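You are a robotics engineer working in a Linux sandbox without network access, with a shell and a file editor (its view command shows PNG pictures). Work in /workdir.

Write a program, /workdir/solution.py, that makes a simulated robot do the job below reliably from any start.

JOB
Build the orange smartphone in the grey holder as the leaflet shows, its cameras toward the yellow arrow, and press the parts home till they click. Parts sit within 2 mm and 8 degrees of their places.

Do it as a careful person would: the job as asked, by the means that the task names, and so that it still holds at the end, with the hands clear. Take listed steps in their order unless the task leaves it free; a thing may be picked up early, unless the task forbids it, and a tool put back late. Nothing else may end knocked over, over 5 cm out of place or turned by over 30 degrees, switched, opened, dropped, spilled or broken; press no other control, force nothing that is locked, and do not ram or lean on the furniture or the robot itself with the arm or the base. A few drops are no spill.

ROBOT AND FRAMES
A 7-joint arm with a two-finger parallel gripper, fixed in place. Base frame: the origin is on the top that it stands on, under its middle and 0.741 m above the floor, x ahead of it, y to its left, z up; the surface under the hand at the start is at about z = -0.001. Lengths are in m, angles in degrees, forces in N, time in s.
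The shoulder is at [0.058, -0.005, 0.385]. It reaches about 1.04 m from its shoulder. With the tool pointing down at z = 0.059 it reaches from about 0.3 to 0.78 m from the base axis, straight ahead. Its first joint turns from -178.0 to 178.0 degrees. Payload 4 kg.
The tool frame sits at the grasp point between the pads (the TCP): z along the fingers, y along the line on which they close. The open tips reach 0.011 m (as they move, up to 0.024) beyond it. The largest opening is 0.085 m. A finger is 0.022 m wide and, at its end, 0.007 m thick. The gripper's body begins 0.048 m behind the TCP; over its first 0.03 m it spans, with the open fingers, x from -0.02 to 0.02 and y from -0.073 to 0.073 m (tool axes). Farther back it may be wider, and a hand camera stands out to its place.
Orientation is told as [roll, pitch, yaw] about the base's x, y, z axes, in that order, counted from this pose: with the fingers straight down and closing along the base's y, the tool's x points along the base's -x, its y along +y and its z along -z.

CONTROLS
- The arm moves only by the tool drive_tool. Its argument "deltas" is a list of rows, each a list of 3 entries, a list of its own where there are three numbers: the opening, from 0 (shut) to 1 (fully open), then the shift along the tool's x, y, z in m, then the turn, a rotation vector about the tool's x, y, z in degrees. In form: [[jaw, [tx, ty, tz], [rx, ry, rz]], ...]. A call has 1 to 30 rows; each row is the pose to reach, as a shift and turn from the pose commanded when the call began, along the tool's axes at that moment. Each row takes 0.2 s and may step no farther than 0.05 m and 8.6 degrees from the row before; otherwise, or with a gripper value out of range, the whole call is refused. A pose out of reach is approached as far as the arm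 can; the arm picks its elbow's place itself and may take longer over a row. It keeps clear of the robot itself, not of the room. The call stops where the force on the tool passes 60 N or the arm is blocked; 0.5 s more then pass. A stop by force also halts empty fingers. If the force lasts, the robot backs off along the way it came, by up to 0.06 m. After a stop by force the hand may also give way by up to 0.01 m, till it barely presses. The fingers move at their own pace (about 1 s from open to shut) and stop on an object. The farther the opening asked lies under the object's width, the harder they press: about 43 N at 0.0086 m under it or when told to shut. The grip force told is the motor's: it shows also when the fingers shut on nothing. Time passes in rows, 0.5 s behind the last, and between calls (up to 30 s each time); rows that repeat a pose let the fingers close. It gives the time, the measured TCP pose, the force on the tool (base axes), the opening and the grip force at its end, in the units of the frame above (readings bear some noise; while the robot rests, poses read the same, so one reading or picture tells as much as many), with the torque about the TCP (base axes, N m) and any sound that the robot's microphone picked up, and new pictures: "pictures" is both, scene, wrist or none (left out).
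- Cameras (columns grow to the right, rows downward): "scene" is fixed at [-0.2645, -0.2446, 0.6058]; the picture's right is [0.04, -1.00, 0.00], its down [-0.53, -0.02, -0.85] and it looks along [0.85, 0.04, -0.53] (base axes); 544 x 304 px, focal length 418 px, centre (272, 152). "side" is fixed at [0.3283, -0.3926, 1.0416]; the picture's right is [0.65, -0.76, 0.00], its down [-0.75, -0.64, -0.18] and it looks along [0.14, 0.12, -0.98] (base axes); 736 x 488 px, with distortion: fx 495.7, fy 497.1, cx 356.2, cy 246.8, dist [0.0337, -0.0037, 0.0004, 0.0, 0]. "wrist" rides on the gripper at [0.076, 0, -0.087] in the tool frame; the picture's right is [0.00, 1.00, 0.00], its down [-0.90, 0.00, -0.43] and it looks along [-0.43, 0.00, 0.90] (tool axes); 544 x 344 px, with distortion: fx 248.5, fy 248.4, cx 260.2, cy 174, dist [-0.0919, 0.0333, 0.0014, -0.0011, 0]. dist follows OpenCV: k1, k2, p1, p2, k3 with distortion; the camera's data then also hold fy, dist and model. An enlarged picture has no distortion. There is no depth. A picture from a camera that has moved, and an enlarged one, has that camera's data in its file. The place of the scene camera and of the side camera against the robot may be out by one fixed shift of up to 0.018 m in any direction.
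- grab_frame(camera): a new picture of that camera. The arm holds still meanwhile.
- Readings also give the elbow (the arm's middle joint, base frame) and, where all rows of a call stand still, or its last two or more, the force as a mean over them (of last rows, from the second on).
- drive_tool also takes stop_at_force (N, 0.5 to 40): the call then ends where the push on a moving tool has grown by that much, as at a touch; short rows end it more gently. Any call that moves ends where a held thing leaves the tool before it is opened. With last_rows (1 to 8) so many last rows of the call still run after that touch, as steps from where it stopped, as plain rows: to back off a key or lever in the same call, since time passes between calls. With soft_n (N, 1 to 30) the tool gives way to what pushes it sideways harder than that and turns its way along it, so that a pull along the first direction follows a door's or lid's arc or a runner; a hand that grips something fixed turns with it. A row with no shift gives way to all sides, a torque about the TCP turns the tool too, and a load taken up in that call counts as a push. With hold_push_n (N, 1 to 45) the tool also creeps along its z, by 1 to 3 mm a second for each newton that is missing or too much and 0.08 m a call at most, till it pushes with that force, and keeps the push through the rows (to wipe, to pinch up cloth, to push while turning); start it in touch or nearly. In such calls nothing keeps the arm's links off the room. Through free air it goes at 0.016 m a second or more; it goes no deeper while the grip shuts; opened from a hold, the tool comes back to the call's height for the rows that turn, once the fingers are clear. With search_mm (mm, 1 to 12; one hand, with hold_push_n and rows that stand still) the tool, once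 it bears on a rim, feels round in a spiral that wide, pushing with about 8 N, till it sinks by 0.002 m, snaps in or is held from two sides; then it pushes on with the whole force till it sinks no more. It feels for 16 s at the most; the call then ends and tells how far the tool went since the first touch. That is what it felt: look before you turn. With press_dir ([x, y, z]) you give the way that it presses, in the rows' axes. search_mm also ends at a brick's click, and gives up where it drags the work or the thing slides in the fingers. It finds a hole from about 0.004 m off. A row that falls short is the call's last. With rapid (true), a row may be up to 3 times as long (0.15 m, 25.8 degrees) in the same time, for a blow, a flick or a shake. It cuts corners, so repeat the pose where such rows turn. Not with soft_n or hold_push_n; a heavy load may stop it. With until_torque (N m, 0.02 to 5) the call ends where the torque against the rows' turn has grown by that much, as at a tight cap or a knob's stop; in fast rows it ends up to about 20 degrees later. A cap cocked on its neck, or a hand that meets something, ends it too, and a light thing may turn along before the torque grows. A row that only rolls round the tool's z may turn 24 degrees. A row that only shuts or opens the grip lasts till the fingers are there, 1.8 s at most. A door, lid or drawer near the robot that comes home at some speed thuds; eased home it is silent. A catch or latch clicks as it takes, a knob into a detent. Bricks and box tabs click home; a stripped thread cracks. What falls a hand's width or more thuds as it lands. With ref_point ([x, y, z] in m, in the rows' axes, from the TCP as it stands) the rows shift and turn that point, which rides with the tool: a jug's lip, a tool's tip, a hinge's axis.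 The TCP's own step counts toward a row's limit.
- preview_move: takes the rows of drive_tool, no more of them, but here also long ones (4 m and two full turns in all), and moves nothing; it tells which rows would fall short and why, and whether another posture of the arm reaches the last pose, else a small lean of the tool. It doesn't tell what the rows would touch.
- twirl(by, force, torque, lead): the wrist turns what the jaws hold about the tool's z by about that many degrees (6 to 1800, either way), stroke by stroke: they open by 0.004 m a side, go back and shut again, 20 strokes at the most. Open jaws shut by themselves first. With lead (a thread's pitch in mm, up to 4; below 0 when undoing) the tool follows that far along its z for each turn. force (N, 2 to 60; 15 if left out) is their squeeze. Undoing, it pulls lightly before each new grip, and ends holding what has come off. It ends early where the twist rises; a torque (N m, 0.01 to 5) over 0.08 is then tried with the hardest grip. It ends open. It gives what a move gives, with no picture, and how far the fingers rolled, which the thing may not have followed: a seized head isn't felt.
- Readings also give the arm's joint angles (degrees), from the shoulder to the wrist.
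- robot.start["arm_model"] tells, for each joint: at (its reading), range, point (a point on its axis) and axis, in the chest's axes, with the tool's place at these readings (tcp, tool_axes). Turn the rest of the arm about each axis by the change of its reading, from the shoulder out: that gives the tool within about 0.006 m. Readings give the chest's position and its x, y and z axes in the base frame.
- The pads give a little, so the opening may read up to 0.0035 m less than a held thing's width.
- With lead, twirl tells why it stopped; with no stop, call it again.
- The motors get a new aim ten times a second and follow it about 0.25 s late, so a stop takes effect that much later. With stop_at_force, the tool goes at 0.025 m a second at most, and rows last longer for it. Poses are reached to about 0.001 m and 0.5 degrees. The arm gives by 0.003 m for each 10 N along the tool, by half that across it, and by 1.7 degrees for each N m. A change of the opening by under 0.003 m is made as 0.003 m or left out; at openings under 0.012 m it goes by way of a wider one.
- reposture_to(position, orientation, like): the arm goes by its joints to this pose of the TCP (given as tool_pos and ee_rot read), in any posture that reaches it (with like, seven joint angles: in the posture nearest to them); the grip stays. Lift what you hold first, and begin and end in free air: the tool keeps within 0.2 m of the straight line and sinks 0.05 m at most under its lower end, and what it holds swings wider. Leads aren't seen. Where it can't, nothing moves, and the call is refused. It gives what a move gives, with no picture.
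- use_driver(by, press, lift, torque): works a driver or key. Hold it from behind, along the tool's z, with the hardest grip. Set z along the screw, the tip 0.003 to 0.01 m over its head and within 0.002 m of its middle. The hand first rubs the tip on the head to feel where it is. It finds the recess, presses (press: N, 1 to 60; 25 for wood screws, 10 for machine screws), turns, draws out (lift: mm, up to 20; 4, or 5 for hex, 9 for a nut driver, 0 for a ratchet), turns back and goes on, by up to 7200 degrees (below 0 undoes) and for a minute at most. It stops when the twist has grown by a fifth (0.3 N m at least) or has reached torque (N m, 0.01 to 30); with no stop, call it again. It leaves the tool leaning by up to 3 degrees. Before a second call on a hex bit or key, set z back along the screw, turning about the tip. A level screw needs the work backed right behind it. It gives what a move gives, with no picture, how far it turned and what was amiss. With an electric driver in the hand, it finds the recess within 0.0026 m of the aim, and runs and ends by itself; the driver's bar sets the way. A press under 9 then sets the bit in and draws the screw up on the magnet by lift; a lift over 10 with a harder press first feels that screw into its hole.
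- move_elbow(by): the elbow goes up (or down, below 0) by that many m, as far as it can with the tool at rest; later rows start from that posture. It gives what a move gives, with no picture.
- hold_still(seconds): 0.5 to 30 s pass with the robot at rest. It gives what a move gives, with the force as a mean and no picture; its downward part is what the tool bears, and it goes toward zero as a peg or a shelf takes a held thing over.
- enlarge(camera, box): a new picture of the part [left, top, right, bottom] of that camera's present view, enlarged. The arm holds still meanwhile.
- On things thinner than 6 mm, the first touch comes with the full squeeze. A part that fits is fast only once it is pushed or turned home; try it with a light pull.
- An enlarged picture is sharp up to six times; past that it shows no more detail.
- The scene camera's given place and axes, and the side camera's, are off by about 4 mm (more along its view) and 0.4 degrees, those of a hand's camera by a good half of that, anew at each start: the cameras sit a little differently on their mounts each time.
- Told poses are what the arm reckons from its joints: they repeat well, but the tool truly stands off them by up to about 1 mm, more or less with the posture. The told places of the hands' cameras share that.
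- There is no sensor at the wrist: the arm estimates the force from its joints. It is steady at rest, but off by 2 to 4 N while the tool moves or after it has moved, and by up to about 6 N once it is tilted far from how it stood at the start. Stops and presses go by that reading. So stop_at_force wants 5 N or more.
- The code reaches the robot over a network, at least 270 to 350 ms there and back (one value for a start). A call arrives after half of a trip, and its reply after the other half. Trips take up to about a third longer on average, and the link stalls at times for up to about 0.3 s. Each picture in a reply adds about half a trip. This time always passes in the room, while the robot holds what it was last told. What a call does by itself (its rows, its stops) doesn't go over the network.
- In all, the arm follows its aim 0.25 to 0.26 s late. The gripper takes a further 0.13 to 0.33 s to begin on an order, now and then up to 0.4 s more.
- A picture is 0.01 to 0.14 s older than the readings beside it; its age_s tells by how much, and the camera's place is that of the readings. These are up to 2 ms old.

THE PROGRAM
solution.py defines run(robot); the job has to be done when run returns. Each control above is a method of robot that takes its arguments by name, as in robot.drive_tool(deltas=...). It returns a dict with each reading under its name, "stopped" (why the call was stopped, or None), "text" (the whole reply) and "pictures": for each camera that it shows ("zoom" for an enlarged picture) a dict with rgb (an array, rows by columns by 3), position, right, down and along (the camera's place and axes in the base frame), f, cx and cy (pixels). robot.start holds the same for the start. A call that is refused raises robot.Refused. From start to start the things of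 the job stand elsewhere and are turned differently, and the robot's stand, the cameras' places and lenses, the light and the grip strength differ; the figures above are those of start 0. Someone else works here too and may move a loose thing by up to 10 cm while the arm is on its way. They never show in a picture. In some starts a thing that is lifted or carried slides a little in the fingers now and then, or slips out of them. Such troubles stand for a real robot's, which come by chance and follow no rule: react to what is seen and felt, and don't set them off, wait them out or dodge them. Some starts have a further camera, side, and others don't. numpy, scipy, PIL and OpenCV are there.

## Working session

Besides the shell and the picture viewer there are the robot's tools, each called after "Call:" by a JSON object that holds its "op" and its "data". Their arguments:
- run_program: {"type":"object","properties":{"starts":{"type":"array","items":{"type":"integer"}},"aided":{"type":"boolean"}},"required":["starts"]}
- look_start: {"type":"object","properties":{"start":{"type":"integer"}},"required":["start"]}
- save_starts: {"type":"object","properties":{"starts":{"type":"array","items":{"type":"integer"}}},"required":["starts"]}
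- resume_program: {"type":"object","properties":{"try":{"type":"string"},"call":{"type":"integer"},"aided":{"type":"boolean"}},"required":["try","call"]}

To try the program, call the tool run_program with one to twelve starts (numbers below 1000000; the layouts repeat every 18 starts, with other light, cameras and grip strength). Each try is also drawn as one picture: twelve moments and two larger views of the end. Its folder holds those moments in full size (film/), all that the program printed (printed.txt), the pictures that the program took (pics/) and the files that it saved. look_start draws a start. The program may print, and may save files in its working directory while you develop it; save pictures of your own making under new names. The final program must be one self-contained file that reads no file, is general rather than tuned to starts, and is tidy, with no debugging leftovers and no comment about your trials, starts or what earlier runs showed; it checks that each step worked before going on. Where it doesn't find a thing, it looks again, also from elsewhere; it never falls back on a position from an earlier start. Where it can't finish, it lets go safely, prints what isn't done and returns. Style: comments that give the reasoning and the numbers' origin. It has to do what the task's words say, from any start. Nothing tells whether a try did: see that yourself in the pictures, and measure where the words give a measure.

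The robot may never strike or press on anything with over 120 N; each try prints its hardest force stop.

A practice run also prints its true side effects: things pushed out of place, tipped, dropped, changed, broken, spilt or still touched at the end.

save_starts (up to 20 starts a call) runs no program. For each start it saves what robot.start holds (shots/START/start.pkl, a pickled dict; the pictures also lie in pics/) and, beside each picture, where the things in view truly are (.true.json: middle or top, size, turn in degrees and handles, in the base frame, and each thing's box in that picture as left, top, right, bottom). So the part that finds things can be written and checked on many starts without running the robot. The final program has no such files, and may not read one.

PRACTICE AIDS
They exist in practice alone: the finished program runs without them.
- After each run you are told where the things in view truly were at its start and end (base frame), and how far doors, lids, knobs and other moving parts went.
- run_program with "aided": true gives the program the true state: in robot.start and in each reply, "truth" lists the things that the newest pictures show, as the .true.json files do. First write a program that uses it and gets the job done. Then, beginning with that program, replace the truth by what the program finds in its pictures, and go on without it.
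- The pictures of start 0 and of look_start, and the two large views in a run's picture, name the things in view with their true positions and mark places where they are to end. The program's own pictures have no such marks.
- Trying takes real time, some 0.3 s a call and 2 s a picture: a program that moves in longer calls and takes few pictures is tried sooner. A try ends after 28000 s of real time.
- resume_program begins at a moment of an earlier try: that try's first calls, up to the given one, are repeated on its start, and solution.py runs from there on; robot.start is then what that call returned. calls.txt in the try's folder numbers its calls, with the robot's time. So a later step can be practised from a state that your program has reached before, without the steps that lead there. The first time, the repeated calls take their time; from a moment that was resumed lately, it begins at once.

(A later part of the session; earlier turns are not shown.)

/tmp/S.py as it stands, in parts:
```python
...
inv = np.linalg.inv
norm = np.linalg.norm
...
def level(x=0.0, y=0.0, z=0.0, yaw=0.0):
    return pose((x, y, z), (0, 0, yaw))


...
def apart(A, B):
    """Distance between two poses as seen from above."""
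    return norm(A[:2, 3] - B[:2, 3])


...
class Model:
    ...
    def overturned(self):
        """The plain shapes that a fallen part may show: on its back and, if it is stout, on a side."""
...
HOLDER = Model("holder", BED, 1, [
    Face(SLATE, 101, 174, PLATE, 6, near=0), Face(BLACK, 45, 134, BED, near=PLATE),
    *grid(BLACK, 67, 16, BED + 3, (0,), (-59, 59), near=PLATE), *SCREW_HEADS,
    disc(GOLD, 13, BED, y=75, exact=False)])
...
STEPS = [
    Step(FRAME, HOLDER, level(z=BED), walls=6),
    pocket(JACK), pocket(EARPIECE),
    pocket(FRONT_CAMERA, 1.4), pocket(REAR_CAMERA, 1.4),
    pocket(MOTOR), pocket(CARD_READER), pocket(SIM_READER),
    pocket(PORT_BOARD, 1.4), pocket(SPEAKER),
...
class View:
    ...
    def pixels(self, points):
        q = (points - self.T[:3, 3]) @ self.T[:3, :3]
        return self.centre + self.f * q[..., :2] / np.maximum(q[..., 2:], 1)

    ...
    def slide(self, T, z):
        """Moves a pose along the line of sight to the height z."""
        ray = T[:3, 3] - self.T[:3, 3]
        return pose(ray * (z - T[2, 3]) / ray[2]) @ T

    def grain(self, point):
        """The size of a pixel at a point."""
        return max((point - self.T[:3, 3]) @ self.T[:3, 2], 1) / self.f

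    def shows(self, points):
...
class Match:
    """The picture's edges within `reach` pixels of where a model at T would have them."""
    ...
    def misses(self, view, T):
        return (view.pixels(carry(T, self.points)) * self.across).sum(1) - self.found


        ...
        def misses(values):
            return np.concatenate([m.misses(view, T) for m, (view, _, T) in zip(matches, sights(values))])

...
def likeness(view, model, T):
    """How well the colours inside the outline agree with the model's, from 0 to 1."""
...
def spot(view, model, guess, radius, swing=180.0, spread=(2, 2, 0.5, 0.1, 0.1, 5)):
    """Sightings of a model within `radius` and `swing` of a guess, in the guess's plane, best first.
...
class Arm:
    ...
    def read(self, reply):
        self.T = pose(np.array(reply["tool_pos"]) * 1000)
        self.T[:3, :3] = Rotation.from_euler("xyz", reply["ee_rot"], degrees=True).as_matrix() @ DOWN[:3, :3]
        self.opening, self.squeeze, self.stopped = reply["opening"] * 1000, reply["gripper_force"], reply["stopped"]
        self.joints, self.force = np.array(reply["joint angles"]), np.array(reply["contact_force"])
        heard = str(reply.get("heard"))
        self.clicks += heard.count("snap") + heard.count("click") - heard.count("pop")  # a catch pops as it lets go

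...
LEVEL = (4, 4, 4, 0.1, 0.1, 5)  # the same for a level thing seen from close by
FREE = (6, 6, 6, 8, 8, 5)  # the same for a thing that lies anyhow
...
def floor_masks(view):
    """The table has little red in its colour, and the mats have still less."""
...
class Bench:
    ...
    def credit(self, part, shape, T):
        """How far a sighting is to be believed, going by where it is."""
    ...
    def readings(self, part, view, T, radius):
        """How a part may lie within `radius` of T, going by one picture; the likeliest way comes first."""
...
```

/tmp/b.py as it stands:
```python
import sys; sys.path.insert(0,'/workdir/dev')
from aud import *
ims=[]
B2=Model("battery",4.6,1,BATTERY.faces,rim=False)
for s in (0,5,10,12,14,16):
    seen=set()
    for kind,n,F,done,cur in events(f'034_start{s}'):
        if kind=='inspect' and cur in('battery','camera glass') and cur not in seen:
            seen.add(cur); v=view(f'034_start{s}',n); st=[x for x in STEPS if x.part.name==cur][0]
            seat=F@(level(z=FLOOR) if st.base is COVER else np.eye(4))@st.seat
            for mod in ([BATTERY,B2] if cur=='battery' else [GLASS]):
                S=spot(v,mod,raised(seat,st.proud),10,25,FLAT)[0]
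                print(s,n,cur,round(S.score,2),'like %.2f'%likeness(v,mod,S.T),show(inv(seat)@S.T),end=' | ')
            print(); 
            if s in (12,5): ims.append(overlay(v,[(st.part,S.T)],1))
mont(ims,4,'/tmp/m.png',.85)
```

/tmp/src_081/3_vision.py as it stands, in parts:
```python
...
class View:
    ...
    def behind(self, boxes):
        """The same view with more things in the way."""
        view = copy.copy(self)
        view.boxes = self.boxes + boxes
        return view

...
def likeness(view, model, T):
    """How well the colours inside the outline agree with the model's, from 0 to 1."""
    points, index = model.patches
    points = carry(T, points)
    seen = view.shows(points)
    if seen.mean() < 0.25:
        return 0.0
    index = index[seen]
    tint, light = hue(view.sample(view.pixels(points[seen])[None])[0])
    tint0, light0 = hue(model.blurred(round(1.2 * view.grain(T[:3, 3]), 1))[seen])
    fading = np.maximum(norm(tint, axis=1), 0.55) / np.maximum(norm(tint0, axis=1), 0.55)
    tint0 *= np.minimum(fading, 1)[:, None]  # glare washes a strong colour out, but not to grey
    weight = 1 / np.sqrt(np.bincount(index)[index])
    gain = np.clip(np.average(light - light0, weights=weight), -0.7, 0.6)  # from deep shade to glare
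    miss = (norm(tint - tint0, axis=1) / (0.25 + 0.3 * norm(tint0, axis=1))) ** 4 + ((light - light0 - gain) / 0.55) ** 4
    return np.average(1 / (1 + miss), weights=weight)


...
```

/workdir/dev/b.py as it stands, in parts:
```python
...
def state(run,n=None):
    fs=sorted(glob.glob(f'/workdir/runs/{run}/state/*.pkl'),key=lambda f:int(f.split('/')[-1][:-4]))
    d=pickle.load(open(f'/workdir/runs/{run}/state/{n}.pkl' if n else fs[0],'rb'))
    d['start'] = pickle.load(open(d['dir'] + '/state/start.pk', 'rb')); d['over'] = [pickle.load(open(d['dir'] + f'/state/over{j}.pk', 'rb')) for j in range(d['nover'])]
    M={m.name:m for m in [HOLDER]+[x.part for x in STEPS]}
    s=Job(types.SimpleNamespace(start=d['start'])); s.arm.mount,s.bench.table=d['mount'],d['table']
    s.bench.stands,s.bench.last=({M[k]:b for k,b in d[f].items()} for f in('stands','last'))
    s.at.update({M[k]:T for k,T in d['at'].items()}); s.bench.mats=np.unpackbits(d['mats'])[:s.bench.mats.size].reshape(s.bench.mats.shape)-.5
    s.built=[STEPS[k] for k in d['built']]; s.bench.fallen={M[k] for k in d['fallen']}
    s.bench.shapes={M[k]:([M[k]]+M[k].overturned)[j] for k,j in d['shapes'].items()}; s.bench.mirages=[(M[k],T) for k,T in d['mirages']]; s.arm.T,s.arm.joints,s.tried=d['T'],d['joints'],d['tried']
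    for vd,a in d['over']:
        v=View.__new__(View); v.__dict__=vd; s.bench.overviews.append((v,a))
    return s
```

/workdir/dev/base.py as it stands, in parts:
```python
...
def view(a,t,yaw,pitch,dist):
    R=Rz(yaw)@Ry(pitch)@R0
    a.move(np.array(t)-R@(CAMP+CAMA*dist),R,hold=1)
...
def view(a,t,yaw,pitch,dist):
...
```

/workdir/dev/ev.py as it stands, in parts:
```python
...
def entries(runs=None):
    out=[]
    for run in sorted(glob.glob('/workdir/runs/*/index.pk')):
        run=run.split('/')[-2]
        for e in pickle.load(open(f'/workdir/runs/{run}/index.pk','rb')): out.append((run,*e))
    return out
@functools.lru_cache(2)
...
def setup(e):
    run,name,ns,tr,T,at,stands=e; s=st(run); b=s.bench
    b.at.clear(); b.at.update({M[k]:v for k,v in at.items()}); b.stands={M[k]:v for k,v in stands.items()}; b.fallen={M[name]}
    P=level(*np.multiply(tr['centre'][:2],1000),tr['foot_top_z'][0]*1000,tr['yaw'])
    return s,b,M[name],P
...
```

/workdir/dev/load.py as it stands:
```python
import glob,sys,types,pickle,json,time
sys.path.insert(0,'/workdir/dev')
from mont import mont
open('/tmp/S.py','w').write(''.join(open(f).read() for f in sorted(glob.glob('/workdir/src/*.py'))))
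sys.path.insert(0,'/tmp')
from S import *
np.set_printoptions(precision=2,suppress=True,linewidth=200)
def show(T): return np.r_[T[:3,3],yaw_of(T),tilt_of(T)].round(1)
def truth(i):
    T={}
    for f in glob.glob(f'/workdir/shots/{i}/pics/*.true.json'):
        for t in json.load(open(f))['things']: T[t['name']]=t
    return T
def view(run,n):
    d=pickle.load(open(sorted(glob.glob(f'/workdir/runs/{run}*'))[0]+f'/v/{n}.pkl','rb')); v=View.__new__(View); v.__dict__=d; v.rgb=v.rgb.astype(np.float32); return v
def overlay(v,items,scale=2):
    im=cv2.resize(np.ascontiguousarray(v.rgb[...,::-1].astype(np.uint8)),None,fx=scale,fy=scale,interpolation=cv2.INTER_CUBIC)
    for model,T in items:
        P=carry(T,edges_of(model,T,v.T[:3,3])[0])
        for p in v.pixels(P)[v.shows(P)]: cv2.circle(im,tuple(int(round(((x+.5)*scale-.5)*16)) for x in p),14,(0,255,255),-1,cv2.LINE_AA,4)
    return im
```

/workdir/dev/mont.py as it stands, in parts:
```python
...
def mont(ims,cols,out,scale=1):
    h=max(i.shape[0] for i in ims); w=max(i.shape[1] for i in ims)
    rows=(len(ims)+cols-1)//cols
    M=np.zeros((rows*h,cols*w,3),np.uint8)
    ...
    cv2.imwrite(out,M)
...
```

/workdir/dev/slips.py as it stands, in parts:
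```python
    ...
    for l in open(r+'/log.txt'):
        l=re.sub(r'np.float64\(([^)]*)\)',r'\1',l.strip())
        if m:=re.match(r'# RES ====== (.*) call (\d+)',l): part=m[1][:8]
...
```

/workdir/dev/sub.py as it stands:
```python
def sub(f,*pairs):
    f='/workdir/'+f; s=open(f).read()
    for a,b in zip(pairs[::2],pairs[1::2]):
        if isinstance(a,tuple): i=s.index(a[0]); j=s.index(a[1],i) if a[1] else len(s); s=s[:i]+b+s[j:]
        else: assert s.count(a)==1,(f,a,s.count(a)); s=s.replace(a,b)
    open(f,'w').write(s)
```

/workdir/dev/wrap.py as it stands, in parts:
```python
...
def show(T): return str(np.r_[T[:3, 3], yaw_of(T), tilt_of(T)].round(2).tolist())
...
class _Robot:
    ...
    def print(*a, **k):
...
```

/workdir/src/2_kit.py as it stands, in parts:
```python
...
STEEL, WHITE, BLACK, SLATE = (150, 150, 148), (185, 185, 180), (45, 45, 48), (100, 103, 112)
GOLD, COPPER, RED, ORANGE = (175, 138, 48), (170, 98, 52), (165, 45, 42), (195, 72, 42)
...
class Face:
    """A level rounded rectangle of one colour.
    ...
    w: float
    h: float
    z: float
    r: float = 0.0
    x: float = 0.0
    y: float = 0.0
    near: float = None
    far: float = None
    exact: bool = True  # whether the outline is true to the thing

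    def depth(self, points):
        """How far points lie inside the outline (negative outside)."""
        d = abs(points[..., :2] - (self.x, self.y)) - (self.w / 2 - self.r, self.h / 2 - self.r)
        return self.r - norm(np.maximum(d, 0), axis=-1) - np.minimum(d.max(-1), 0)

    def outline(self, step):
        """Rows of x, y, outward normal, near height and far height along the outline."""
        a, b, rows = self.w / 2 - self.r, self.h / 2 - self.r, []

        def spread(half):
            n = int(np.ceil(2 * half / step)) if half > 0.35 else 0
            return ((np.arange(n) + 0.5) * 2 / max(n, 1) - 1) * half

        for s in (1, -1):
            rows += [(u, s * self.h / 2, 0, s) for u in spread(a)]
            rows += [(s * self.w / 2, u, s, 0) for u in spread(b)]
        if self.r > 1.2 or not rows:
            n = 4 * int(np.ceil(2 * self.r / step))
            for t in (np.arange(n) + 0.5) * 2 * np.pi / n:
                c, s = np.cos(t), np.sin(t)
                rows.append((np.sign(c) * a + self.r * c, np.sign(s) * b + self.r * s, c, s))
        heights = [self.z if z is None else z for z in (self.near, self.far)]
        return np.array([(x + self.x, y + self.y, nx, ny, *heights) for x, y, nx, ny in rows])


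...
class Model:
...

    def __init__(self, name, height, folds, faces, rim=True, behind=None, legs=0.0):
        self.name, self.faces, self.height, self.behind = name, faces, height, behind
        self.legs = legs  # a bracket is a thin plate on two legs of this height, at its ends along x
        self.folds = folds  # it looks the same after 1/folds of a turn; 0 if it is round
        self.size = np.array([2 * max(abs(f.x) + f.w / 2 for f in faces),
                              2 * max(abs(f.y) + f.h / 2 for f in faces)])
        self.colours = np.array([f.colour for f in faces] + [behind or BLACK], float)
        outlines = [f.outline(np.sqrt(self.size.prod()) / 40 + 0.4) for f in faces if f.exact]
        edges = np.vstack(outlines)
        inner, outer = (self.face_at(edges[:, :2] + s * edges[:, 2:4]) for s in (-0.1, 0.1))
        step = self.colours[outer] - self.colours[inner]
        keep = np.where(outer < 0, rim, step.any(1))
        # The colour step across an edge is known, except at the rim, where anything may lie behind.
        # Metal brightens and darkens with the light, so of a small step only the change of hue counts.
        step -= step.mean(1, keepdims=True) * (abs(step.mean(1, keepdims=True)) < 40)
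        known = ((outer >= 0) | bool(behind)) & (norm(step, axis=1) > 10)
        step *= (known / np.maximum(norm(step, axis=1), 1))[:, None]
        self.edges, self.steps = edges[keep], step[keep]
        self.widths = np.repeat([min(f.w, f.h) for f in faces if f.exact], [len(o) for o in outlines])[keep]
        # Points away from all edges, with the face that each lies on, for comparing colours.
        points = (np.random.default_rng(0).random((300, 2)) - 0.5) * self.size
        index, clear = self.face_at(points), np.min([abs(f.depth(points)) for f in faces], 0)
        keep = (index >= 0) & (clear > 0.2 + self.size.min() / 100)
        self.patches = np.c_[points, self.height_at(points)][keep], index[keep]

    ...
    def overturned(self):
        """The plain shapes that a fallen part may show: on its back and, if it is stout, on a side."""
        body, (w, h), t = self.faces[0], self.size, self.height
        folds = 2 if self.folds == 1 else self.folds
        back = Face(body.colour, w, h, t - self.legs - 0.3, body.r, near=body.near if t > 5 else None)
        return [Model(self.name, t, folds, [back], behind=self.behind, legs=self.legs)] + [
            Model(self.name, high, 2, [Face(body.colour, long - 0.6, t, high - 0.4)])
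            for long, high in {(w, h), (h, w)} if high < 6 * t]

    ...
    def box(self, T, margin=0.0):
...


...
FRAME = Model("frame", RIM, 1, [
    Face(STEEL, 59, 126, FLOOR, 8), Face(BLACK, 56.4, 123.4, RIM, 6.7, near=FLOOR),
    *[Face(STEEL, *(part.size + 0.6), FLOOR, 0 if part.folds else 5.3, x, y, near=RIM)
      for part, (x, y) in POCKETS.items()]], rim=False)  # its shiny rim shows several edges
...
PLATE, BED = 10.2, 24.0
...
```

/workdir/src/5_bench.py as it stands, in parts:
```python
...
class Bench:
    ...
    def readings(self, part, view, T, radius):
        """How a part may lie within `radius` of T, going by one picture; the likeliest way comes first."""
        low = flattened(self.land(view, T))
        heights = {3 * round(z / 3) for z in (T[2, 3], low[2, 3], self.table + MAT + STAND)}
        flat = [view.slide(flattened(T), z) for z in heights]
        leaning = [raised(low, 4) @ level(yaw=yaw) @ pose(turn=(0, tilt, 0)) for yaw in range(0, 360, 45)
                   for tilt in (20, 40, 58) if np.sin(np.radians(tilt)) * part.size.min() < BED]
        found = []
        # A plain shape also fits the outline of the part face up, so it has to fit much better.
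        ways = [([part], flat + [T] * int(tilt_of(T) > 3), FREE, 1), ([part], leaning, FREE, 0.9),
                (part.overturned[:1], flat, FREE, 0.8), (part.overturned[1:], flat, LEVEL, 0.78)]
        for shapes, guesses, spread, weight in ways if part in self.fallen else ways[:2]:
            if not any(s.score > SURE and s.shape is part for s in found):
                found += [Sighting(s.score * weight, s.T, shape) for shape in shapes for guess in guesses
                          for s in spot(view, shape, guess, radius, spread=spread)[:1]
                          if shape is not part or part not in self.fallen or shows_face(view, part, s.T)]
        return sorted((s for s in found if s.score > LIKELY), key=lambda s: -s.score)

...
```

```bash
cd /workdir; grep -h "TRUE\|>>>" runs/082_start94/log.txt | cut -c1-250; grep -c . runs/082_start94/calls.txt; ls runs/082_start94; cat dev/w.sh; dev/w.sh 082 4 0.7 94:268r 94:271r 94:290r 94:315r 96:242r 96:248r 96:269r 96:268r
```

```text
   # TRUE {'name': 'headphone jack', 'centre': [0.353, -0.421, 0.024], 'size': [0.007, 0.014, 0.004], 'yaw': 113.0, 'tilt': 174, 'foot_top_z': [0.021, 0.026]} from [320.02, -434.02, 47.25, 110.55, 49.72]
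   # TRUE {'name': 'phone earpiece', 'centre': [0.47, -0.417, -0.004], 'size': [0.015, 0.009, 0.003], 'yaw': -109.0, 'tilt': 180, 'foot_top_z': [-0.006, -0.002]} from [402.92, -403.65, 47.67, 117.2, 39.44]
   # TRUE {'name': 'front camera', 'centre': [0.316, -0.412, 0.023], 'size': [0.009, 0.009, 0.004], 'yaw': 24.0, 'tilt': 0, 'foot_top_z': [0.021, 0.025]} from [303.91, -409.54, 46.29, -93.42, 39.49]
   # TRUE {'name': 'rear camera', 'centre': [0.311, -0.431, 0.023], 'size': [0.012, 0.012, 0.005], 'yaw': 78.0, 'tilt': 0, 'foot_top_z': [0.021, 0.026]} from [320.99, -419.26, 44.88, -92.93, 31.09]
   # TRUE {'name': 'vibration motor', 'centre': [0.248, -0.536, 0.03], 'size': [0.01, 0.01, 0.003], 'yaw': -121.0, 'tilt': 29, 'foot_top_z': [0.026, 0.034]} from [248.28, -535.23, 28.05, -120.69, 28.26]
   # TRUE {'name': 'memory card reader', 'centre': [0.194, -0.208, 0.007], 'size': [0.011, 0.014, 0.003], 'yaw': -63.0, 'tilt': 0, 'foot_top_z': [0.005, 0.009]} from [291.43, -285.31, 39.61, -72.68, 40.48]
   # TRUE {'name': 'sim reader', 'centre': [0.215, -0.249, 0.007], 'size': [0.011, 0.024, 0.003], 'yaw': -63.0, 'tilt': 0, 'foot_top_z': [0.005, 0.009]} from [232.71, -282.74, 36.15, 32.26, 38.94]
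   # TRUE {'name': 'charging port board', 'centre': [0.104, -0.263, 0.007], 'size': [0.028, 0.015, 0.004], 'yaw': -63.0, 'tilt': 0, 'foot_top_z': [0.005, 0.01]} from [198.26, -476.33, 34.97, -94.51, 35.82]
   # TRUE {'name': 'phone loudspeaker', 'centre': [0.303, -0.548, 0.007], 'size': [0.019, 0.015, 0.004], 'yaw': -85.0, 'tilt': 0, 'foot_top_z': [0.005, 0.01]} from [293.16, -489.77, 44.76, 144.87, 31.84]
   # TRUE {'name': 'small shield', 'centre': [0.251, -0.176, 0.007], 'size': [0.014, 0.016, 0.003], 'yaw': -63.0, 'tilt': 0, 'foot_top_z': [0.005, 0.008]} from [281.01, -426.11, 48.75, -60.3, 40.23]
   # TRUE {'name': 'large shield', 'centre': [0.273, -0.221, 0.007], 'size': [0.024, 0.016, 0.003], 'yaw': -63.0, 'tilt': 0, 'foot_top_z': [0.005, 0.008]} from [251.0, -299.65, 34.83, -123.16, 28.89]
>>> ), t['foot_top_z'][0] * 1000, t['yaw']), t.get('tilt', 0)
    bench.oversee(T[:3, 3]); P = tpose(part)[0]; dbg('TRUE', TRUTH[tname(part)], 'from', show(T))
>>> calls 419 real 728 cpu 69
419
calls.txt
film
film.png
index.pk
log.txt
pics
printed.txt
solution.py
state
v
#!/bin/bash
# w.sh run cols scale start:n ...   (n = call; the last picture at or before it; suffix r = raw)
rm -f /tmp/m.png
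python3 - "$@" <<'P'
import sys,os,pickle,cv2,numpy as np
sys.path.insert(0,'/workdir/dev'); from mont import mont
ims=[]
for a in sys.argv[4:]:
    *R,s,n=a.split(":"); r=f"/workdir/runs/{(R or sys.argv[1:])[0]}_start{s}"; k=int(n.strip('r'))
    while not os.path.exists(f'{r}/v/{k}.pkl'): k-=1
    f=f'{r}/v/{k}.jpg'
    im=cv2.imread(f) if os.path.exists(f) and 'r' not in n else np.ascontiguousarray(pickle.load(open(f'{r}/v/{k}.pkl','rb'))['rgb'][...,::-1])
    im[:24,:130]=0; cv2.putText(im,f'{s}:{k}',(4,20),0,.8,(255,255,255),2); ims.append(im)
mont(ims,int(sys.argv[2]),'/tmp/m.png',float(sys.argv[3]))
P
```

View /tmp/m.png

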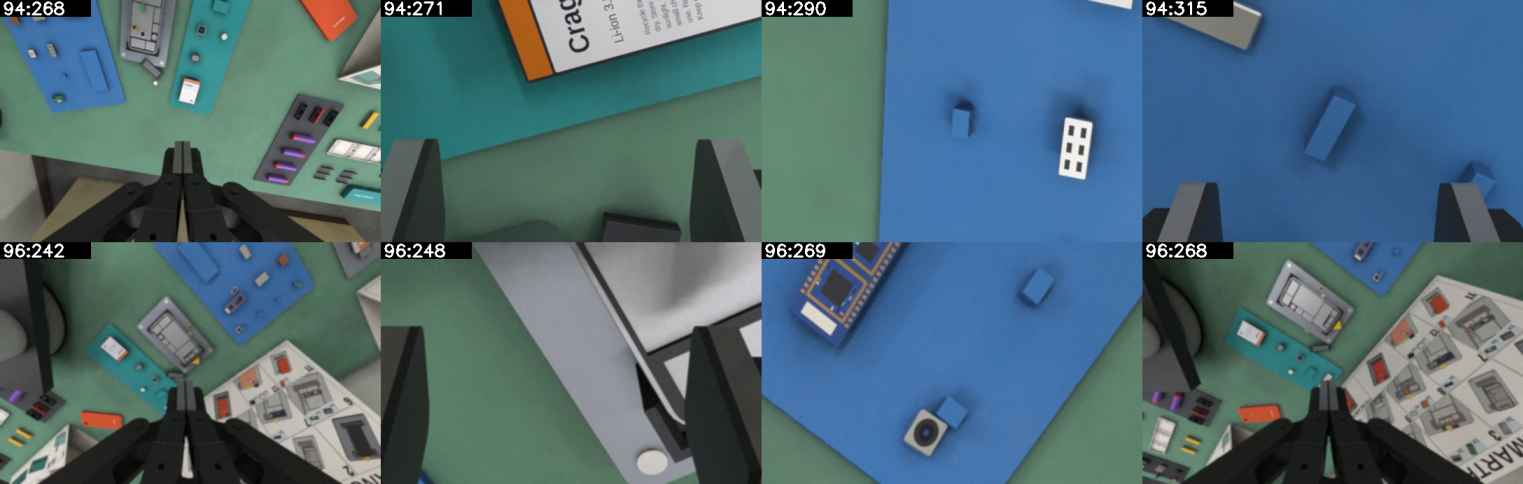

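```bash
cd /workdir; dev/w.sh 082 5 0.58 89:209r 91:223r 92:167r 92:356r 92:360r 93:201r 93:318r 93:369r 95:338r 95:340r 97:195r 97:218r 97:265r 98:367r 99:174r 99:197r 99:221r 99:224r 99:227r 99:247r
```

```text
(no output)
```

View /tmp/m.png

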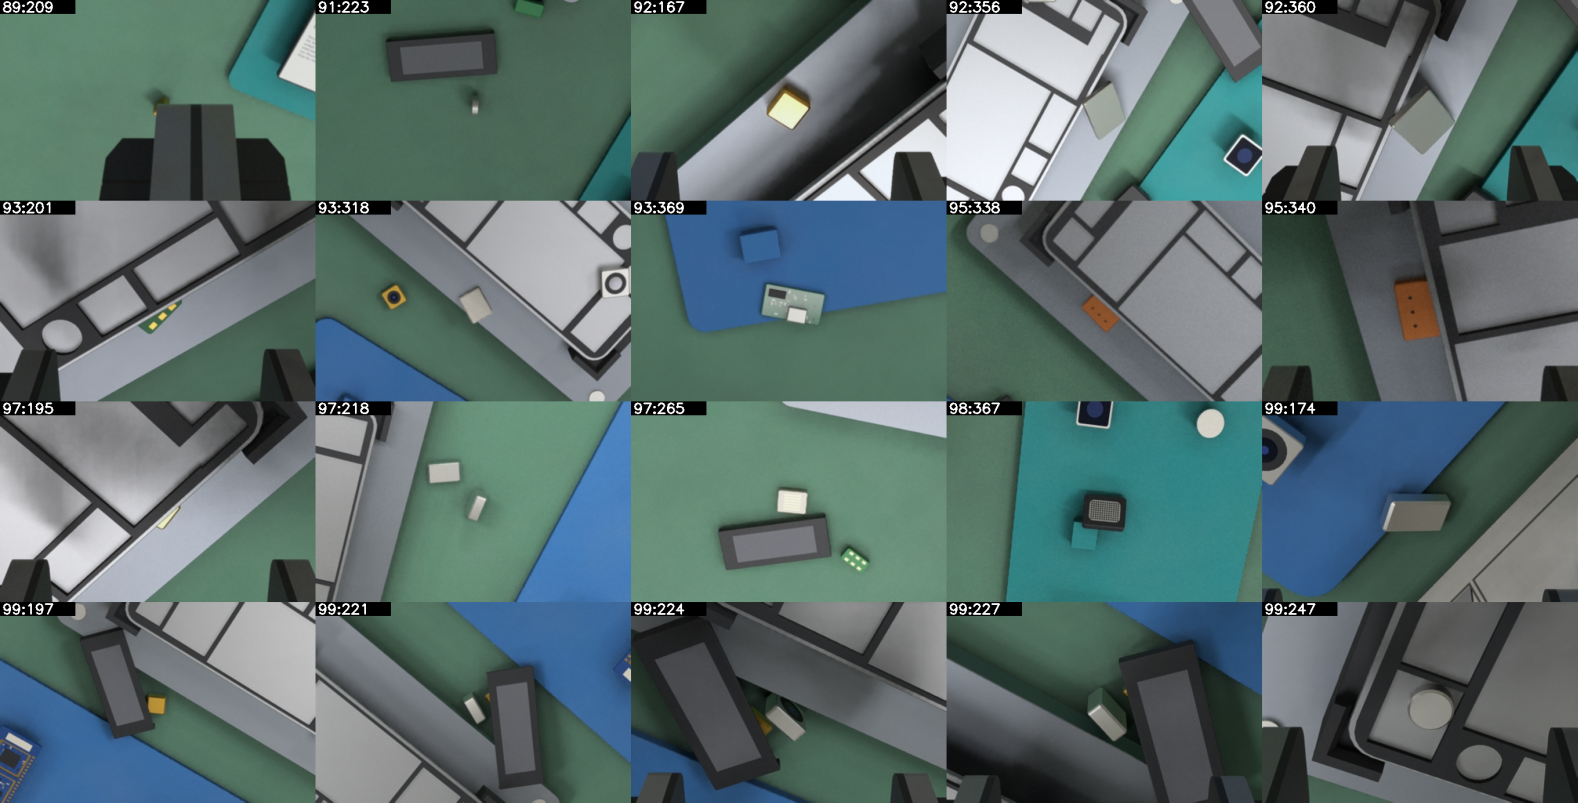

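```bash
cd /workdir/dev; python3 - <<'E'
exec(open('sub.py').read())
sub('/workdir/dev/ev.py',"""        for e in pickle.load(open(f'/workdir/runs/{run}/index.pk','rb')): out.append((run,*e))""",
"""        for e in pickle.load(open(f'/workdir/runs/{run}/index.pk','rb')):
            if not (run in('082_start94','082_start96') and e[1][0]>240): out.append((run,*e))""")
E
cat > ev2.py <<'E'
from ev import *
import S
def detail(s_,n):
    e=next(e for e in entries() if e[0].endswith('start%d'%s_) and n in e[2]); s,b,part,P=setup(e); v=view(e[0],n); tr=e[3]; tilt=tr.get('tilt',0)
    shapes=[part] if tilt<50 else part.overturned[1:] if tilt<130 else part.overturned[:1]
    best=None
    for sh in shapes:
        for r in spot(v,sh,P,5,spread=LEVEL if 50<tilt<130 else FREE)[:1]:
            if best is None or r.score>best.score: best=r
    c=v.pixels(np.multiply([tr['centre']],1000))[0]; h=int((part.size.max()*.7+4)/v.grain(P[:3,3]))
    if best:
        m=Match(v,best.shape,best.T,2); ms=m.misses(v,best.T)
        print(s_,n,part.name[:9],tilt,'sc %.2f like %.2f'%(best.score,likeness(v,best.shape,best.T)),'g %.2f'%v.grain(P[:3,3]),show(inv(P)@best.T),[('%d w%.1f sk%.1f m%.1f'%(k.sum(),(m.weight[k]>0).mean(),np.median(m.skew[k]),np.median(ms[k]))) for k in m.kinds if k.sum()])
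    else: print(s_,n,part.name,'none')
    sc=max(1,round(130/h)); im=overlay(v,[(best.shape,best.T)] if best else [],sc)
    return cv2.resize(cv2.getRectSubPix(im,(2*h*sc,2*h*sc),tuple(float(x) for x in (c+.5)*sc)),(260,260))
if __name__=='__main__':
    mont([detail(*map(int,a.split(':'))) for a in sys.argv[1:]],6,'/tmp/m.png',1)
E
python3 ev2.py 91:223 92:167 93:369 95:338 95:340 97:218 97:265 98:367 99:174 99:197 99:221 99:224
```

```text
91 223 vibration 90 sc 0.47 like 0.77 g 0.30 [-2.2  0.4 -0.1  6.2  0. ] ['7 w1.0 sk0.4 m-0.1', '18 w0.9 sk0.2 m0.8', '7 w0.9 sk0.2 m-0.1', '18 w0.9 sk0.3 m0.6']
92 167 front cam 180 sc 0.37 like 0.44 g 0.16 [ 1.5 -2.4  4.   2.1  7.9] ['12 w0.9 sk0.1 m-0.0', '12 w1.0 sk0.0 m0.0', '12 w1.0 sk0.1 m-0.1', '12 w1.0 sk0.0 m-0.0']
93 369 charging  0 sc 0.05 like 0.37 g 0.27 [-4.7  0.7 -3.2  1.3 11.2] ['26 w0.0 sk1.1 m1.8', '88 w0.6 sk0.1 m0.5']
95 338 small shi 0 sc 0.42 like 0.73 g 0.26 [ 1.2  0.5 -5.2  0.9  4.7] ['48 w0.7 sk0.1 m0.4', '74 w0.7 sk0.3 m0.4']
95 340 small shi 0 sc 0.39 like 0.74 g 0.15 [ 0.4  0.7 -1.5 -0.2  1.7] ['48 w0.5 sk0.2 m1.5', '74 w0.8 sk0.1 m0.1']
97 218 rear came 90 sc 0.54 like 0.99 g 0.28 [ 1.3 -1.  -2.4 -0.2  0. ] ['9 w1.0 sk0.0 m0.0', '20 w0.5 sk0.1 m2.2', '9 w1.0 sk0.1 m0.1', '20 w1.0 sk0.0 m0.0']
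97 265 memory ca 0 sc 0.70 like 0.70 g 0.28 [ 0.9 -1.3 -3.  -0.2  0.6] ['64 w1.0 sk0.0 m0.0']
98 367 loudspeaker none
99 174 earpiece 155 sc 0.41 like 0.83 g 0.14 [-0.8  0.4  0.5 10.5 11.3] ['11 w0.6 sk0.5 m1.4', '20 w0.8 sk0.0 m0.0', '11 w0.6 sk0.6 m0.9', '20 w1.0 sk0.0 m-0.0']
99 197 front cam 180 sc 0.00 like 0.91 g 0.29 [ 0.5 -3.2  5.9  1.6 12.3] ['12 w1.0 sk0.1 m0.0', '12 w1.0 sk0.1 m-0.2', '12 w0.1 sk0.1 m2.2', '12 w0.9 sk0.1 m-0.2']
99 221 rear came 90 sc 0.70 like 0.98 g 0.27 [-0.3  1.2  0.2 -0.7  0. ] ['9 w1.0 sk0.1 m-0.0', '20 w0.9 sk0.1 m0.0', '9 w1.0 sk0.0 m-0.0', '20 w1.0 sk0.0 m-0.0']
99 224 rear came 90 sc 0.78 like 1.00 g 0.17 [-2.5  3.4 -8.2 -0.5  0. ] ['9 w1.0 sk0.1 m-0.2', '20 w1.0 sk0.0 m0.4', '9 w1.0 sk0.1 m-0.2', '20 w1.0 sk0.0 m0.3']Traceback (most recent call last):
  File "<stdin>", line 2, in <module>
  File "<string>", line 2, in sub
FileNotFoundError: [Errno 2] No such file or directory: '/workdir//workdir/dev/ev.py'
```

View /tmp/m.png

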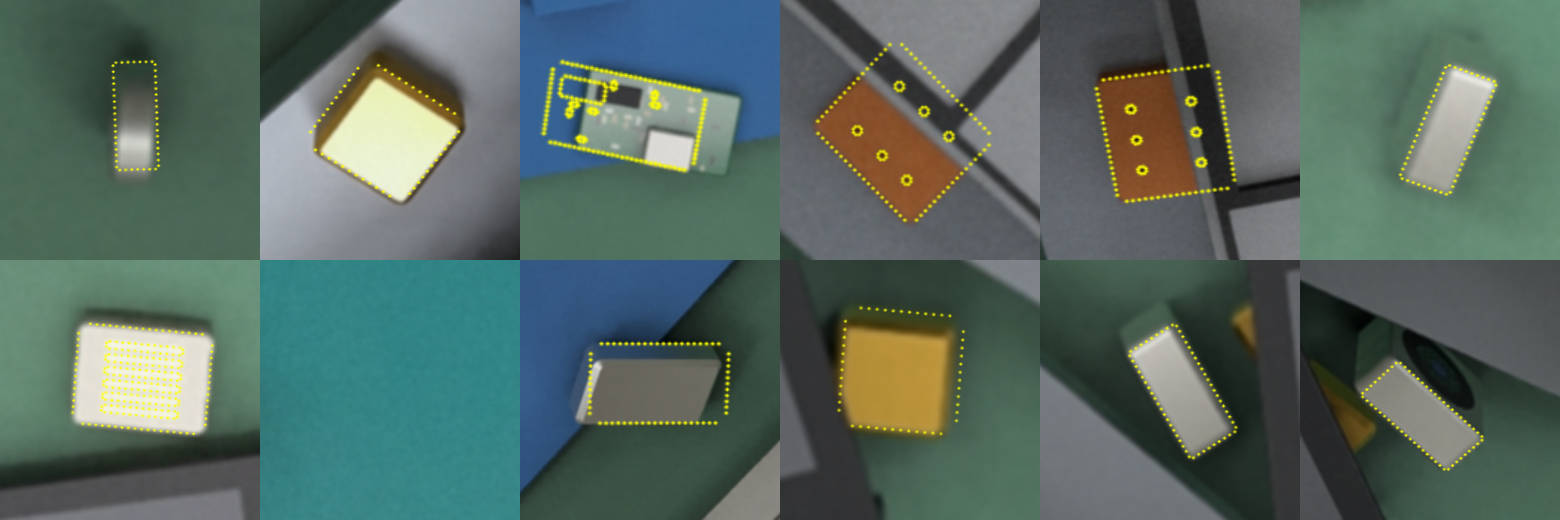

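```bash
cd /workdir; python3 - <<'E'
exec(open('dev/sub.py').read())
sub('dev/ev.py',"""        for e in pickle.load(open(f'/workdir/runs/{run}/index.pk','rb')): out.append((run,*e))""",
"""        for e in pickle.load(open(f'/workdir/runs/{run}/index.pk','rb')):
            if not (run in('082_start94','082_start96') and e[1][0]>240): out.append((run,*e))""")
sub('src/2_kit.py',
"""    exact: bool = True  # whether the outline is true to the thing
""","""    exact: bool = True  # whether the outline is true to the thing
    bevel: float = 0.0  # how far inside the outline the edge shows
""",
"""        return np.array([(x + self.x, y + self.y, nx, ny, *heights) for x, y, nx, ny in rows])""",
"""        return np.array([(self.x + x - self.bevel * nx, self.y + y - self.bevel * ny, nx, ny, *heights)
                         for x, y, nx, ny in rows])""",
"""        back = Face(body.colour, w, h, t - self.legs - 0.3, body.r, near=body.near if t > 5 else None)""",
"""        bevel = 0.25 * (body.colour in (STEEL, GOLD, COPPER))  # a bright face ends where its bevel begins
        back = Face(body.colour, w, h, t - self.legs - 0.3, body.r, near=body.near if t > 5 else None, bevel=bevel)""",
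"""[Face(body.colour, long - 0.6, t, high - 0.4)])""","""[Face(body.colour, long - 0.4, t - 0.2, high - 0.4, bevel=bevel)])""")
sub('src/3_vision.py',
"""    fading = np.maximum(norm(tint, axis=1), 0.55) / np.maximum(norm(tint0, axis=1), 0.55)
    tint0 *= np.minimum(fading, 1)[:, None]  # glare washes a strong colour out, but not to grey
""",
"""    # Glare washes a strong colour out, though not to grey unless the picture is all but white there.
    palest = np.where(light > np.log(215), 0.25, 0.55)
    tint0 *= np.minimum(np.maximum(norm(tint, axis=1), palest) / np.maximum(norm(tint0, axis=1), palest), 1)[:, None]
""")
sub('src/5_bench.py',
"""        found = []
        # A plain shape also fits""","""        found, beneath = [], view.behind([FRAME.box(P) for thing, P in self.at.items() if thing is FRAME and part is not FRAME])
        # A plain shape also fits""",
"""                          for s in spot(view, shape, guess, radius, spread=spread)[:1]
""","""                          for s in spot(beneath if guess[2, 3] < self.table + BED - 9 else view, shape, guess, radius, spread=spread)[:1]
""")
E
grep -n ">>>" runs/082_start100/log.txt | head; sed -n '/====== frame/,/====== head/p' runs/082_start100/log.txt | cut -c1-200 | head -40; cd dev; time python3 ev.py 'tilt>50 or run[-2:] in ("93","95")'
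```

```text
171:>>> the arm stopped in row 8: the held thing left the tool; the commanded pose is now the measured one
498:>>> the arm does not get to its aim
596:>>> ), t['foot_top_z'][0] * 1000, t['yaw']), t.get('tilt', 0)
618:>>> calls 444 real 800 cpu 74
   # RES ====== frame call 140 real 333
   # RES plan frame 0 [421.36, 78.97, 4.53, -143.74, 0.0] ('w', 59, 'yaw', -90, 'shift', 0.0, 'lean', 0, 'foot 0', 'turn', 0, 'doubts', 0)
141 drive<follow<travel<travel<approach<pick 15  t 254.4 [420.3, 80.0, 66.3] [0.1, -0.3, 125.9] F [-0.4, 0.9, 0.2] o 85.1 0.1 [12, 45, 0, 122, -1, 14, -65]  
142 look<_look2<examine<g<approach<pick<fit_part {'box': [82, 48, 434, 270]}
   # readings 142 [(0.95, 0, '[421.47, 79.09, 4.63, -143.69, 0.47]'), (0.95, 0, '[421.47, 79.09, 4.64, -143.69, 0.47]')]
   # fit examine frame [142] [421.53, 79.04, 4.82, -143.7, 0.27] d [-0.01  0.08  0.19] [-0.26 -0.06 -0.  ] share 0.98
   # RES examine 142 0 [421.53, 79.04, 4.82, -143.7, 0.0]
   # RES plan frame 0 [421.53, 79.04, 4.82, -143.7, 0.0] ('w', 59, 'yaw', -90, 'shift', 0.0, 'lean', 0, 'foot 0', 'turn', 0, 'doubts', 0)
143 drive<follow<pick<fit_part<_fp2<attempt 7  t 257.8 [421.1, 79.0, 26.1] [-0.2, 0.1, 126.4] F [-1.1, -0.7, 1.1] o 64.2 0.1   
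144 drive<touch<pick<fit_part<_fp2<attempt 22 {'stop_at_force': 6.0} t 261.6 [422.0, 79.1, 15.6] [-0.1, 0.1, 126.4] F [-1.8, 0.4, 2.2] o 64.2 0.2  row 15: the force on the tool changed b 
   # fit pick frame [142] [421.59, 78.97, 5.02, -143.69, 0.17] d [-0.01 -0.01 -0.  ] [-0.16 -0.06  0.01] share 0.98
145 drive<jog<settle<pick<fit_part<_fp2 6  t 263.7 [421.8, 79.0, 22.3] [-0.2, 0.1, 126.4] F [-0.6, 1.6, 0.9] o 64.2 0.1   
146 drive<grip<pick<fit_part<_fp2<attempt 1  t 265.3 [421.9, 79.0, 22.3] [-0.2, 0.1, 126.4] F [-0.7, 1.6, 0.9] o 60.4 0.1   
147 drive<grip<pick<fit_part<_fp2<attempt 1  t 266.8 [421.9, 79.0, 22.5] [-0.2, 0.1, 126.4] F [-0.8, 1.7, 1.0] o 59.3 36.4   
148 look<_look2<pick<fit_part<_fp2<attempt<x_data {'box': [16, 26, 505, 335]}
   # spot frame 148 [(0.9, '[421.79, 78.79, 5.22, -143.62, 0.22]')] 0.0s
   # RES hold 148 [0.28 0.07 0.07] [-0.23 -0.37 -0.02] o 59.3
149 drive<pick<fit_part<_fp2<attempt<x_data 9  t 269.5 [421.5, 79.0, 65.8] [-0.2, 0.1, 126.4] F [0.1, 0.4, 0.1] o 47.9 0.1  row 8: the held thing left the tool; th 
>>> the arm stopped in row 8: the held thing left the tool; the commanded pose is now the measured one
150 drive<grip<recover<attempt<x_data<run 1  t 270.8 [421.5, 79.1, 65.7] [-0.2, 0.1, 126.4] F [0.1, 0.4, 0.0] o 64.2 0.1   
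151 drive<follow<move<recover<attempt<x_data 4  t 272.5 [420.7, 79.0, 77.4] [-0.3, 0.1, 126.4] F [-0.2, 0.9, 0.8] o 64.2 0.0   
   # RES ====== headphone jack call 151
numpy/_core/fromnumeric.py:3860: RuntimeWarning: Mean of empty slice.
  return _methods._mean(a, axis=axis, dtype=dtype,
numpy/_core/_methods.py:144: RuntimeWarning: invalid value encountered in scalar divide
  ret = ret.dtype.type(ret / rcount)
numpy/_core/fromnumeric.py:3860: RuntimeWarning: Mean of empty slice.
  return _methods._mean(a, axis=axis, dtype=dtype,
numpy/_core/_methods.py:144: RuntimeWarning: invalid value encountered in scalar divide
  ret = ret.dtype.type(ret / rcount)
multiprocessing.pool.RemoteTraceback: 
"""
Traceback (most recent call last):
  File "/workdir/dev/ev.py", line 26, in one
    R=b.readings(part,v,G,16 if j else 6+part.size.max()/8)
  File "/tmp/S.py", line 1049, in readings
    for s in spot(beneath if guess[2, 3] < self.table + BED - 9 else view, shape, guess, radius, spread=spread)[:1]
             ~~~~^^^^^^^^^^^^^^^^^^^^^^^^^^^^^^^^^^^^^^^^^^^^^^^^^^^^^^^^^^^^^^^^^^^^^^^^^^^^^^^^^^^^^^^^^^^^^^
  File "/tmp/S.py", line 540, in spot
    field = edge_directions(view, lattice(guess, n, cell, top), cell)
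  File "/tmp/S.py", line 522, in edge_directions
    flat = laid_flat(view, points, cell)
  File "/tmp/S.py", line 514, in laid_flat
    over = int(np.clip(round(cell / view.grain(points.mean((0, 1)))), 1, 3))
                       ~~~~~^^^^^^^^^^^^^^^^^^^^^^^^^^^^^^^^^^^^^^^^
ValueError: cannot convert float NaN to integer
"""

The above exception was the direct cause of the following exception:

Traceback (most recent call last):
  File "/workdir/dev/ev.py", line 41, in <module>
    with mp.Pool(2) as p: res=p.map(one,E,chunksize=6)
                              ~~~~~^^^^^^^^^^^^^^^^^^^
ValueError: cannot convert float NaN to integer

real	1m14.384s
user	2m15.073s
sys	0m0.344s
```

```bash
cd /workdir; python3 - <<'E'
exec(open('dev/sub.py').read())
sub('src/2_kit.py',
"""    bevel: float = 0.0  # how far inside the outline the edge shows
""","",
"""        return np.array([(self.x + x - self.bevel * nx, self.y + y - self.bevel * ny, nx, ny, *heights)
                         for x, y, nx, ny in rows])""","""        return np.array([(x + self.x, y + self.y, nx, ny, *heights) for x, y, nx, ny in rows])""",
"rim=True, behind=None, legs=0.0):","rim=True, behind=None, legs=0.0, bevel=0.0):",
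"""        self.edges, self.steps = edges[keep], step[keep]""","""        edges[:, :2] -= bevel * edges[:, 2:4]
        self.edges, self.steps = edges[keep], step[keep]""",
"else None, bevel=bevel)","else None)",
"behind=self.behind, legs=self.legs)]","behind=self.behind, legs=self.legs, bevel=bevel)]",
"high - 0.4, bevel=bevel)])","high - 0.4)], bevel=bevel)")
E
cd dev; time python3 ev.py 'tilt>50 or run[-2:] in ("93","95")'
```

```text
89 front camera 90 z 0 209-
91 vibration mo 90 z -2 223-
92 large shield 139 z 10 356- 358.0.73 360-
93 headphone ja 0 z 10 197.0.97 199.0.94 201-
93 charging por 0 z 4 369- 371.0.89 376.0.93
95 front camera 90 z 4 186-
97 front camera 180 z 10 190.0.76 192.0.66 195-
99 earpiece 155 z 0 167.0.56 172.0.74 174-
99 vibration mo 180 z 26 243.0.8 245.0.72 247X(0.8,1,15.5,5)
99 memory card  180 z 0 266w(0.7,0,1.3,8) 269.0.79 272.0.77
(0, 0) -............
(0, 1) -.....................
(30, 0) ..
(30, 1) ....
(90, 0) ---...
(90, 1) ....
(160, 0) -.........
(160, 1) --..........
(180, 0) ..............................w
(180, 1) -....................................................X
real	4m54.620s
user	9m22.922s
sys	0m0.383s
```

```bash
cd /workdir/dev; python3 - <<'E'
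from ev import *
for e in entries():
    s,b,part,P=setup(e); tilt=e[3].get('tilt',0)
    sh=part if tilt<50 else part.overturned[1] if tilt<130 else part.overturned[0]
    v=view(e[0],e[2][0]-1); b.overviews=b.overviews[:]+[(v,floor_masks(v))]
    c=b.credit(part,sh,P); b.overviews.pop()
    if c<1: print(e[0][9:],e[2],part.name,tilt,round(float(c),2),show(inv(b.at[HOLDER])@P))
E
cd ..; python3 dev/s.py 081 -q | grep -E 'SKIP|start|not in sight' | sed 's/ SURVEY.*//' | cut -c1-260
```

```text
97 [240, 242, 244] vibration motor 180 0.55 [-39.4  82.1   9.9 106.2   0. ]
081_start76
292 front cam: !front camera is not in sight
385 front cam: !front camera is not in sight
474 front cam: !front camera is not in sight
562 front cam: !front camera is not in sight
652 front cam: !front camera is not in sight
740 front cam: !front camera is not in sight
830 front cam: !front camera is not in sight
922 front cam: !front camera is not in sight
1015 front cam: !front camera is not in sight
1106 front cam: !front camera is not in sight
1194 front cam: !front camera is not in sight
1284 front cam: !SKIP
081_start77
973 wide brac: !SKIP
081_start78
081_start79
1269 camera gl: !SKIP !T end VERDICT [('orange cover', None), ('fingerprint sensor', None)] !The phone is built. !calls 1275 real 3828 cpu 600
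081_start80
1033 fingerpri: !SKIP
1100 camera gl: !camera glass is not in sight
1237 camera gl: !camera glass is not in sight
1362 camera gl: !camera glass is not in sight
1487 camera gl: !camera glass is not in sight
1620 camera gl: !camera glass is not in sight
1747 camera gl: !camera glass is not in sight
1879 camera gl: !camera glass is not in sight
081_start81
765 memory ca: !SKIP
081_start83
358 vibration: S@469 back@471 z0.5 DRAG !vibration motor is not in sight
587 vibration: !vibration motor is not in sight
702 vibration: !vibration motor is not in sight
814 vibration: !vibration motor is not in sight
926 vibration: !vibration motor is not in sight
1034 vibration: !vibration motor is not in sight
1148 vibration: !vibration motor is not in sight
1384 vibration: !vibration motor is not in sight
1488 vibration: !vibration motor is not in sight
1585 vibration: !vibration motor is not in sight
1689 vibration: !vibration motor is not in sight
1791 vibration: !vibration motor is not in sight
1905 vibration: !SKIP
081_start84
081_start85
081_start86
741 rear came: (y180 L65 aside'tip-57') back@746 (y180 s3 L65 aside'tip-57') !T 749 earpiece BAD (0.3, -0.4, 0, 8) z-2.2 !T 750 earpiece ok (0.3, -0.4, 0, 0) DRAG !rear camera is not in sight
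862 rear came: !rear camera is not in sight
969 rear came: !rear camera is not in sight
1080 rear came: !rear camera is not in sight
1185 rear came: !rear camera is not in sight
1296 rear came: !rear camera is not in sight
1403 rear came: !rear camera is not in sight
1511 rear came: !rear camera is not in sight
081_start87
081_start88
255 headphone: S@373 (y0 s-8) tilt90@375 (y180 s-8 aside'tip55') tilt89@379 z4.5 DRAG !headphone jack is not in sight
619 headphone: S@749 (y-90 s-13) tilt90@751 (y180 s-8 L25 aside'tip55') tilt90@755 (y180 s-9 aside'tip55') tilt88@757 z5.2 DRAG !headphone jack is not in sight
883 headphone: !headphone jack is not in sight
```

```bash
cd /workdir/dev; cat > ev3.py <<'E'
"""ev3.py RUN start:part:call -> best-resolved stored views after that call that show the part's true place"""
from b import *
M={m.name:m for m in [HOLDER]+[x.part for x in STEPS]}
ims=[]
for a in sys.argv[2:]:
    st,name,n=a.split(':'); n=int(n); run=f'{sys.argv[1]}_start{st}'; part=next(m for k,m in M.items() if name in k)
    ns=sorted(int(f.split('/')[-1][:-4]) for f in glob.glob(f'/workdir/runs/{run}/state/*.pkl')); s=state(run,min([k for k in ns if k>=n])); b=s.bench; b.fallen.add(part)
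    vs=sorted(int(f.split('/')[-1][:-4]) for f in glob.glob(f'/workdir/runs/{run}/v/*.pkl')); vs=[view(run,k) for k in vs if n-6<=k<n+100]
    tr=next(t for k,t in vs[-1].truth.items() if all(w in k.split() for w in part.name.split())); c=np.multiply(tr['centre'],1000); P=level(*c[:2],tr['foot_top_z'][0]*1000,tr['yaw'])
    print(a,'tilt',tr.get('tilt',0),'rel',show(inv(b.at[HOLDER])@P),'r',round(norm(c[:2])),'from last',round(apart(P,b.last[part])),'credit',b.credit(part,part,P),b.credit(part,part.overturned[0],P))
    vs=sorted([v for v in vs if v.shows(c[None])[0]],key=lambda v:v.grain(c)); pick=vs[:2]+[v for v in vs if v.grain(c)>.4][:1]
    for v in pick:
        R=b.readings(part,v,P,7); print('  ',v.n,'g%.2f'%v.grain(c),[(round(float(r.score),2),([part]+part.overturned).index(r.shape),round(apart(v.slide(r.T,P[2,3]),P),1)) for r in R[:3]])
        p=v.pixels(c[None])[0]; h=int(25/v.grain(c)); im=overlay(v,[(R[0].shape,R[0].T)] if R else [],3)
        ims.append(cv2.resize(cv2.getRectSubPix(im,(6*h,6*h),tuple(float(x) for x in (p+.5)*3)),(260,260)))
    ims+= [np.zeros((260,260,3),np.uint8)]*(3-len(pick))
mont(ims,6,'/tmp/m.png',1)
E
python3 ev3.py 081 76:front:292 80:glass:1100 83:motor:587 86:rear:862 88:jack:883 80:sensor:900 2>&1 | sed 's/np.float64//g'
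```

```text
Traceback (most recent call last):
  File "/workdir/dev/ev3.py", line 9, in <module>
    tr=next(t for k,t in vs[-1].truth.items() if all(w in k.split() for w in part.name.split())); c=np.multiply(tr['centre'],1000); P=level(*c[:2],tr['foot_top_z'][0]*1000,tr['yaw'])
                         ^^^^^^^^^^^^
AttributeError: 'View' object has no attribute 'truth'
```

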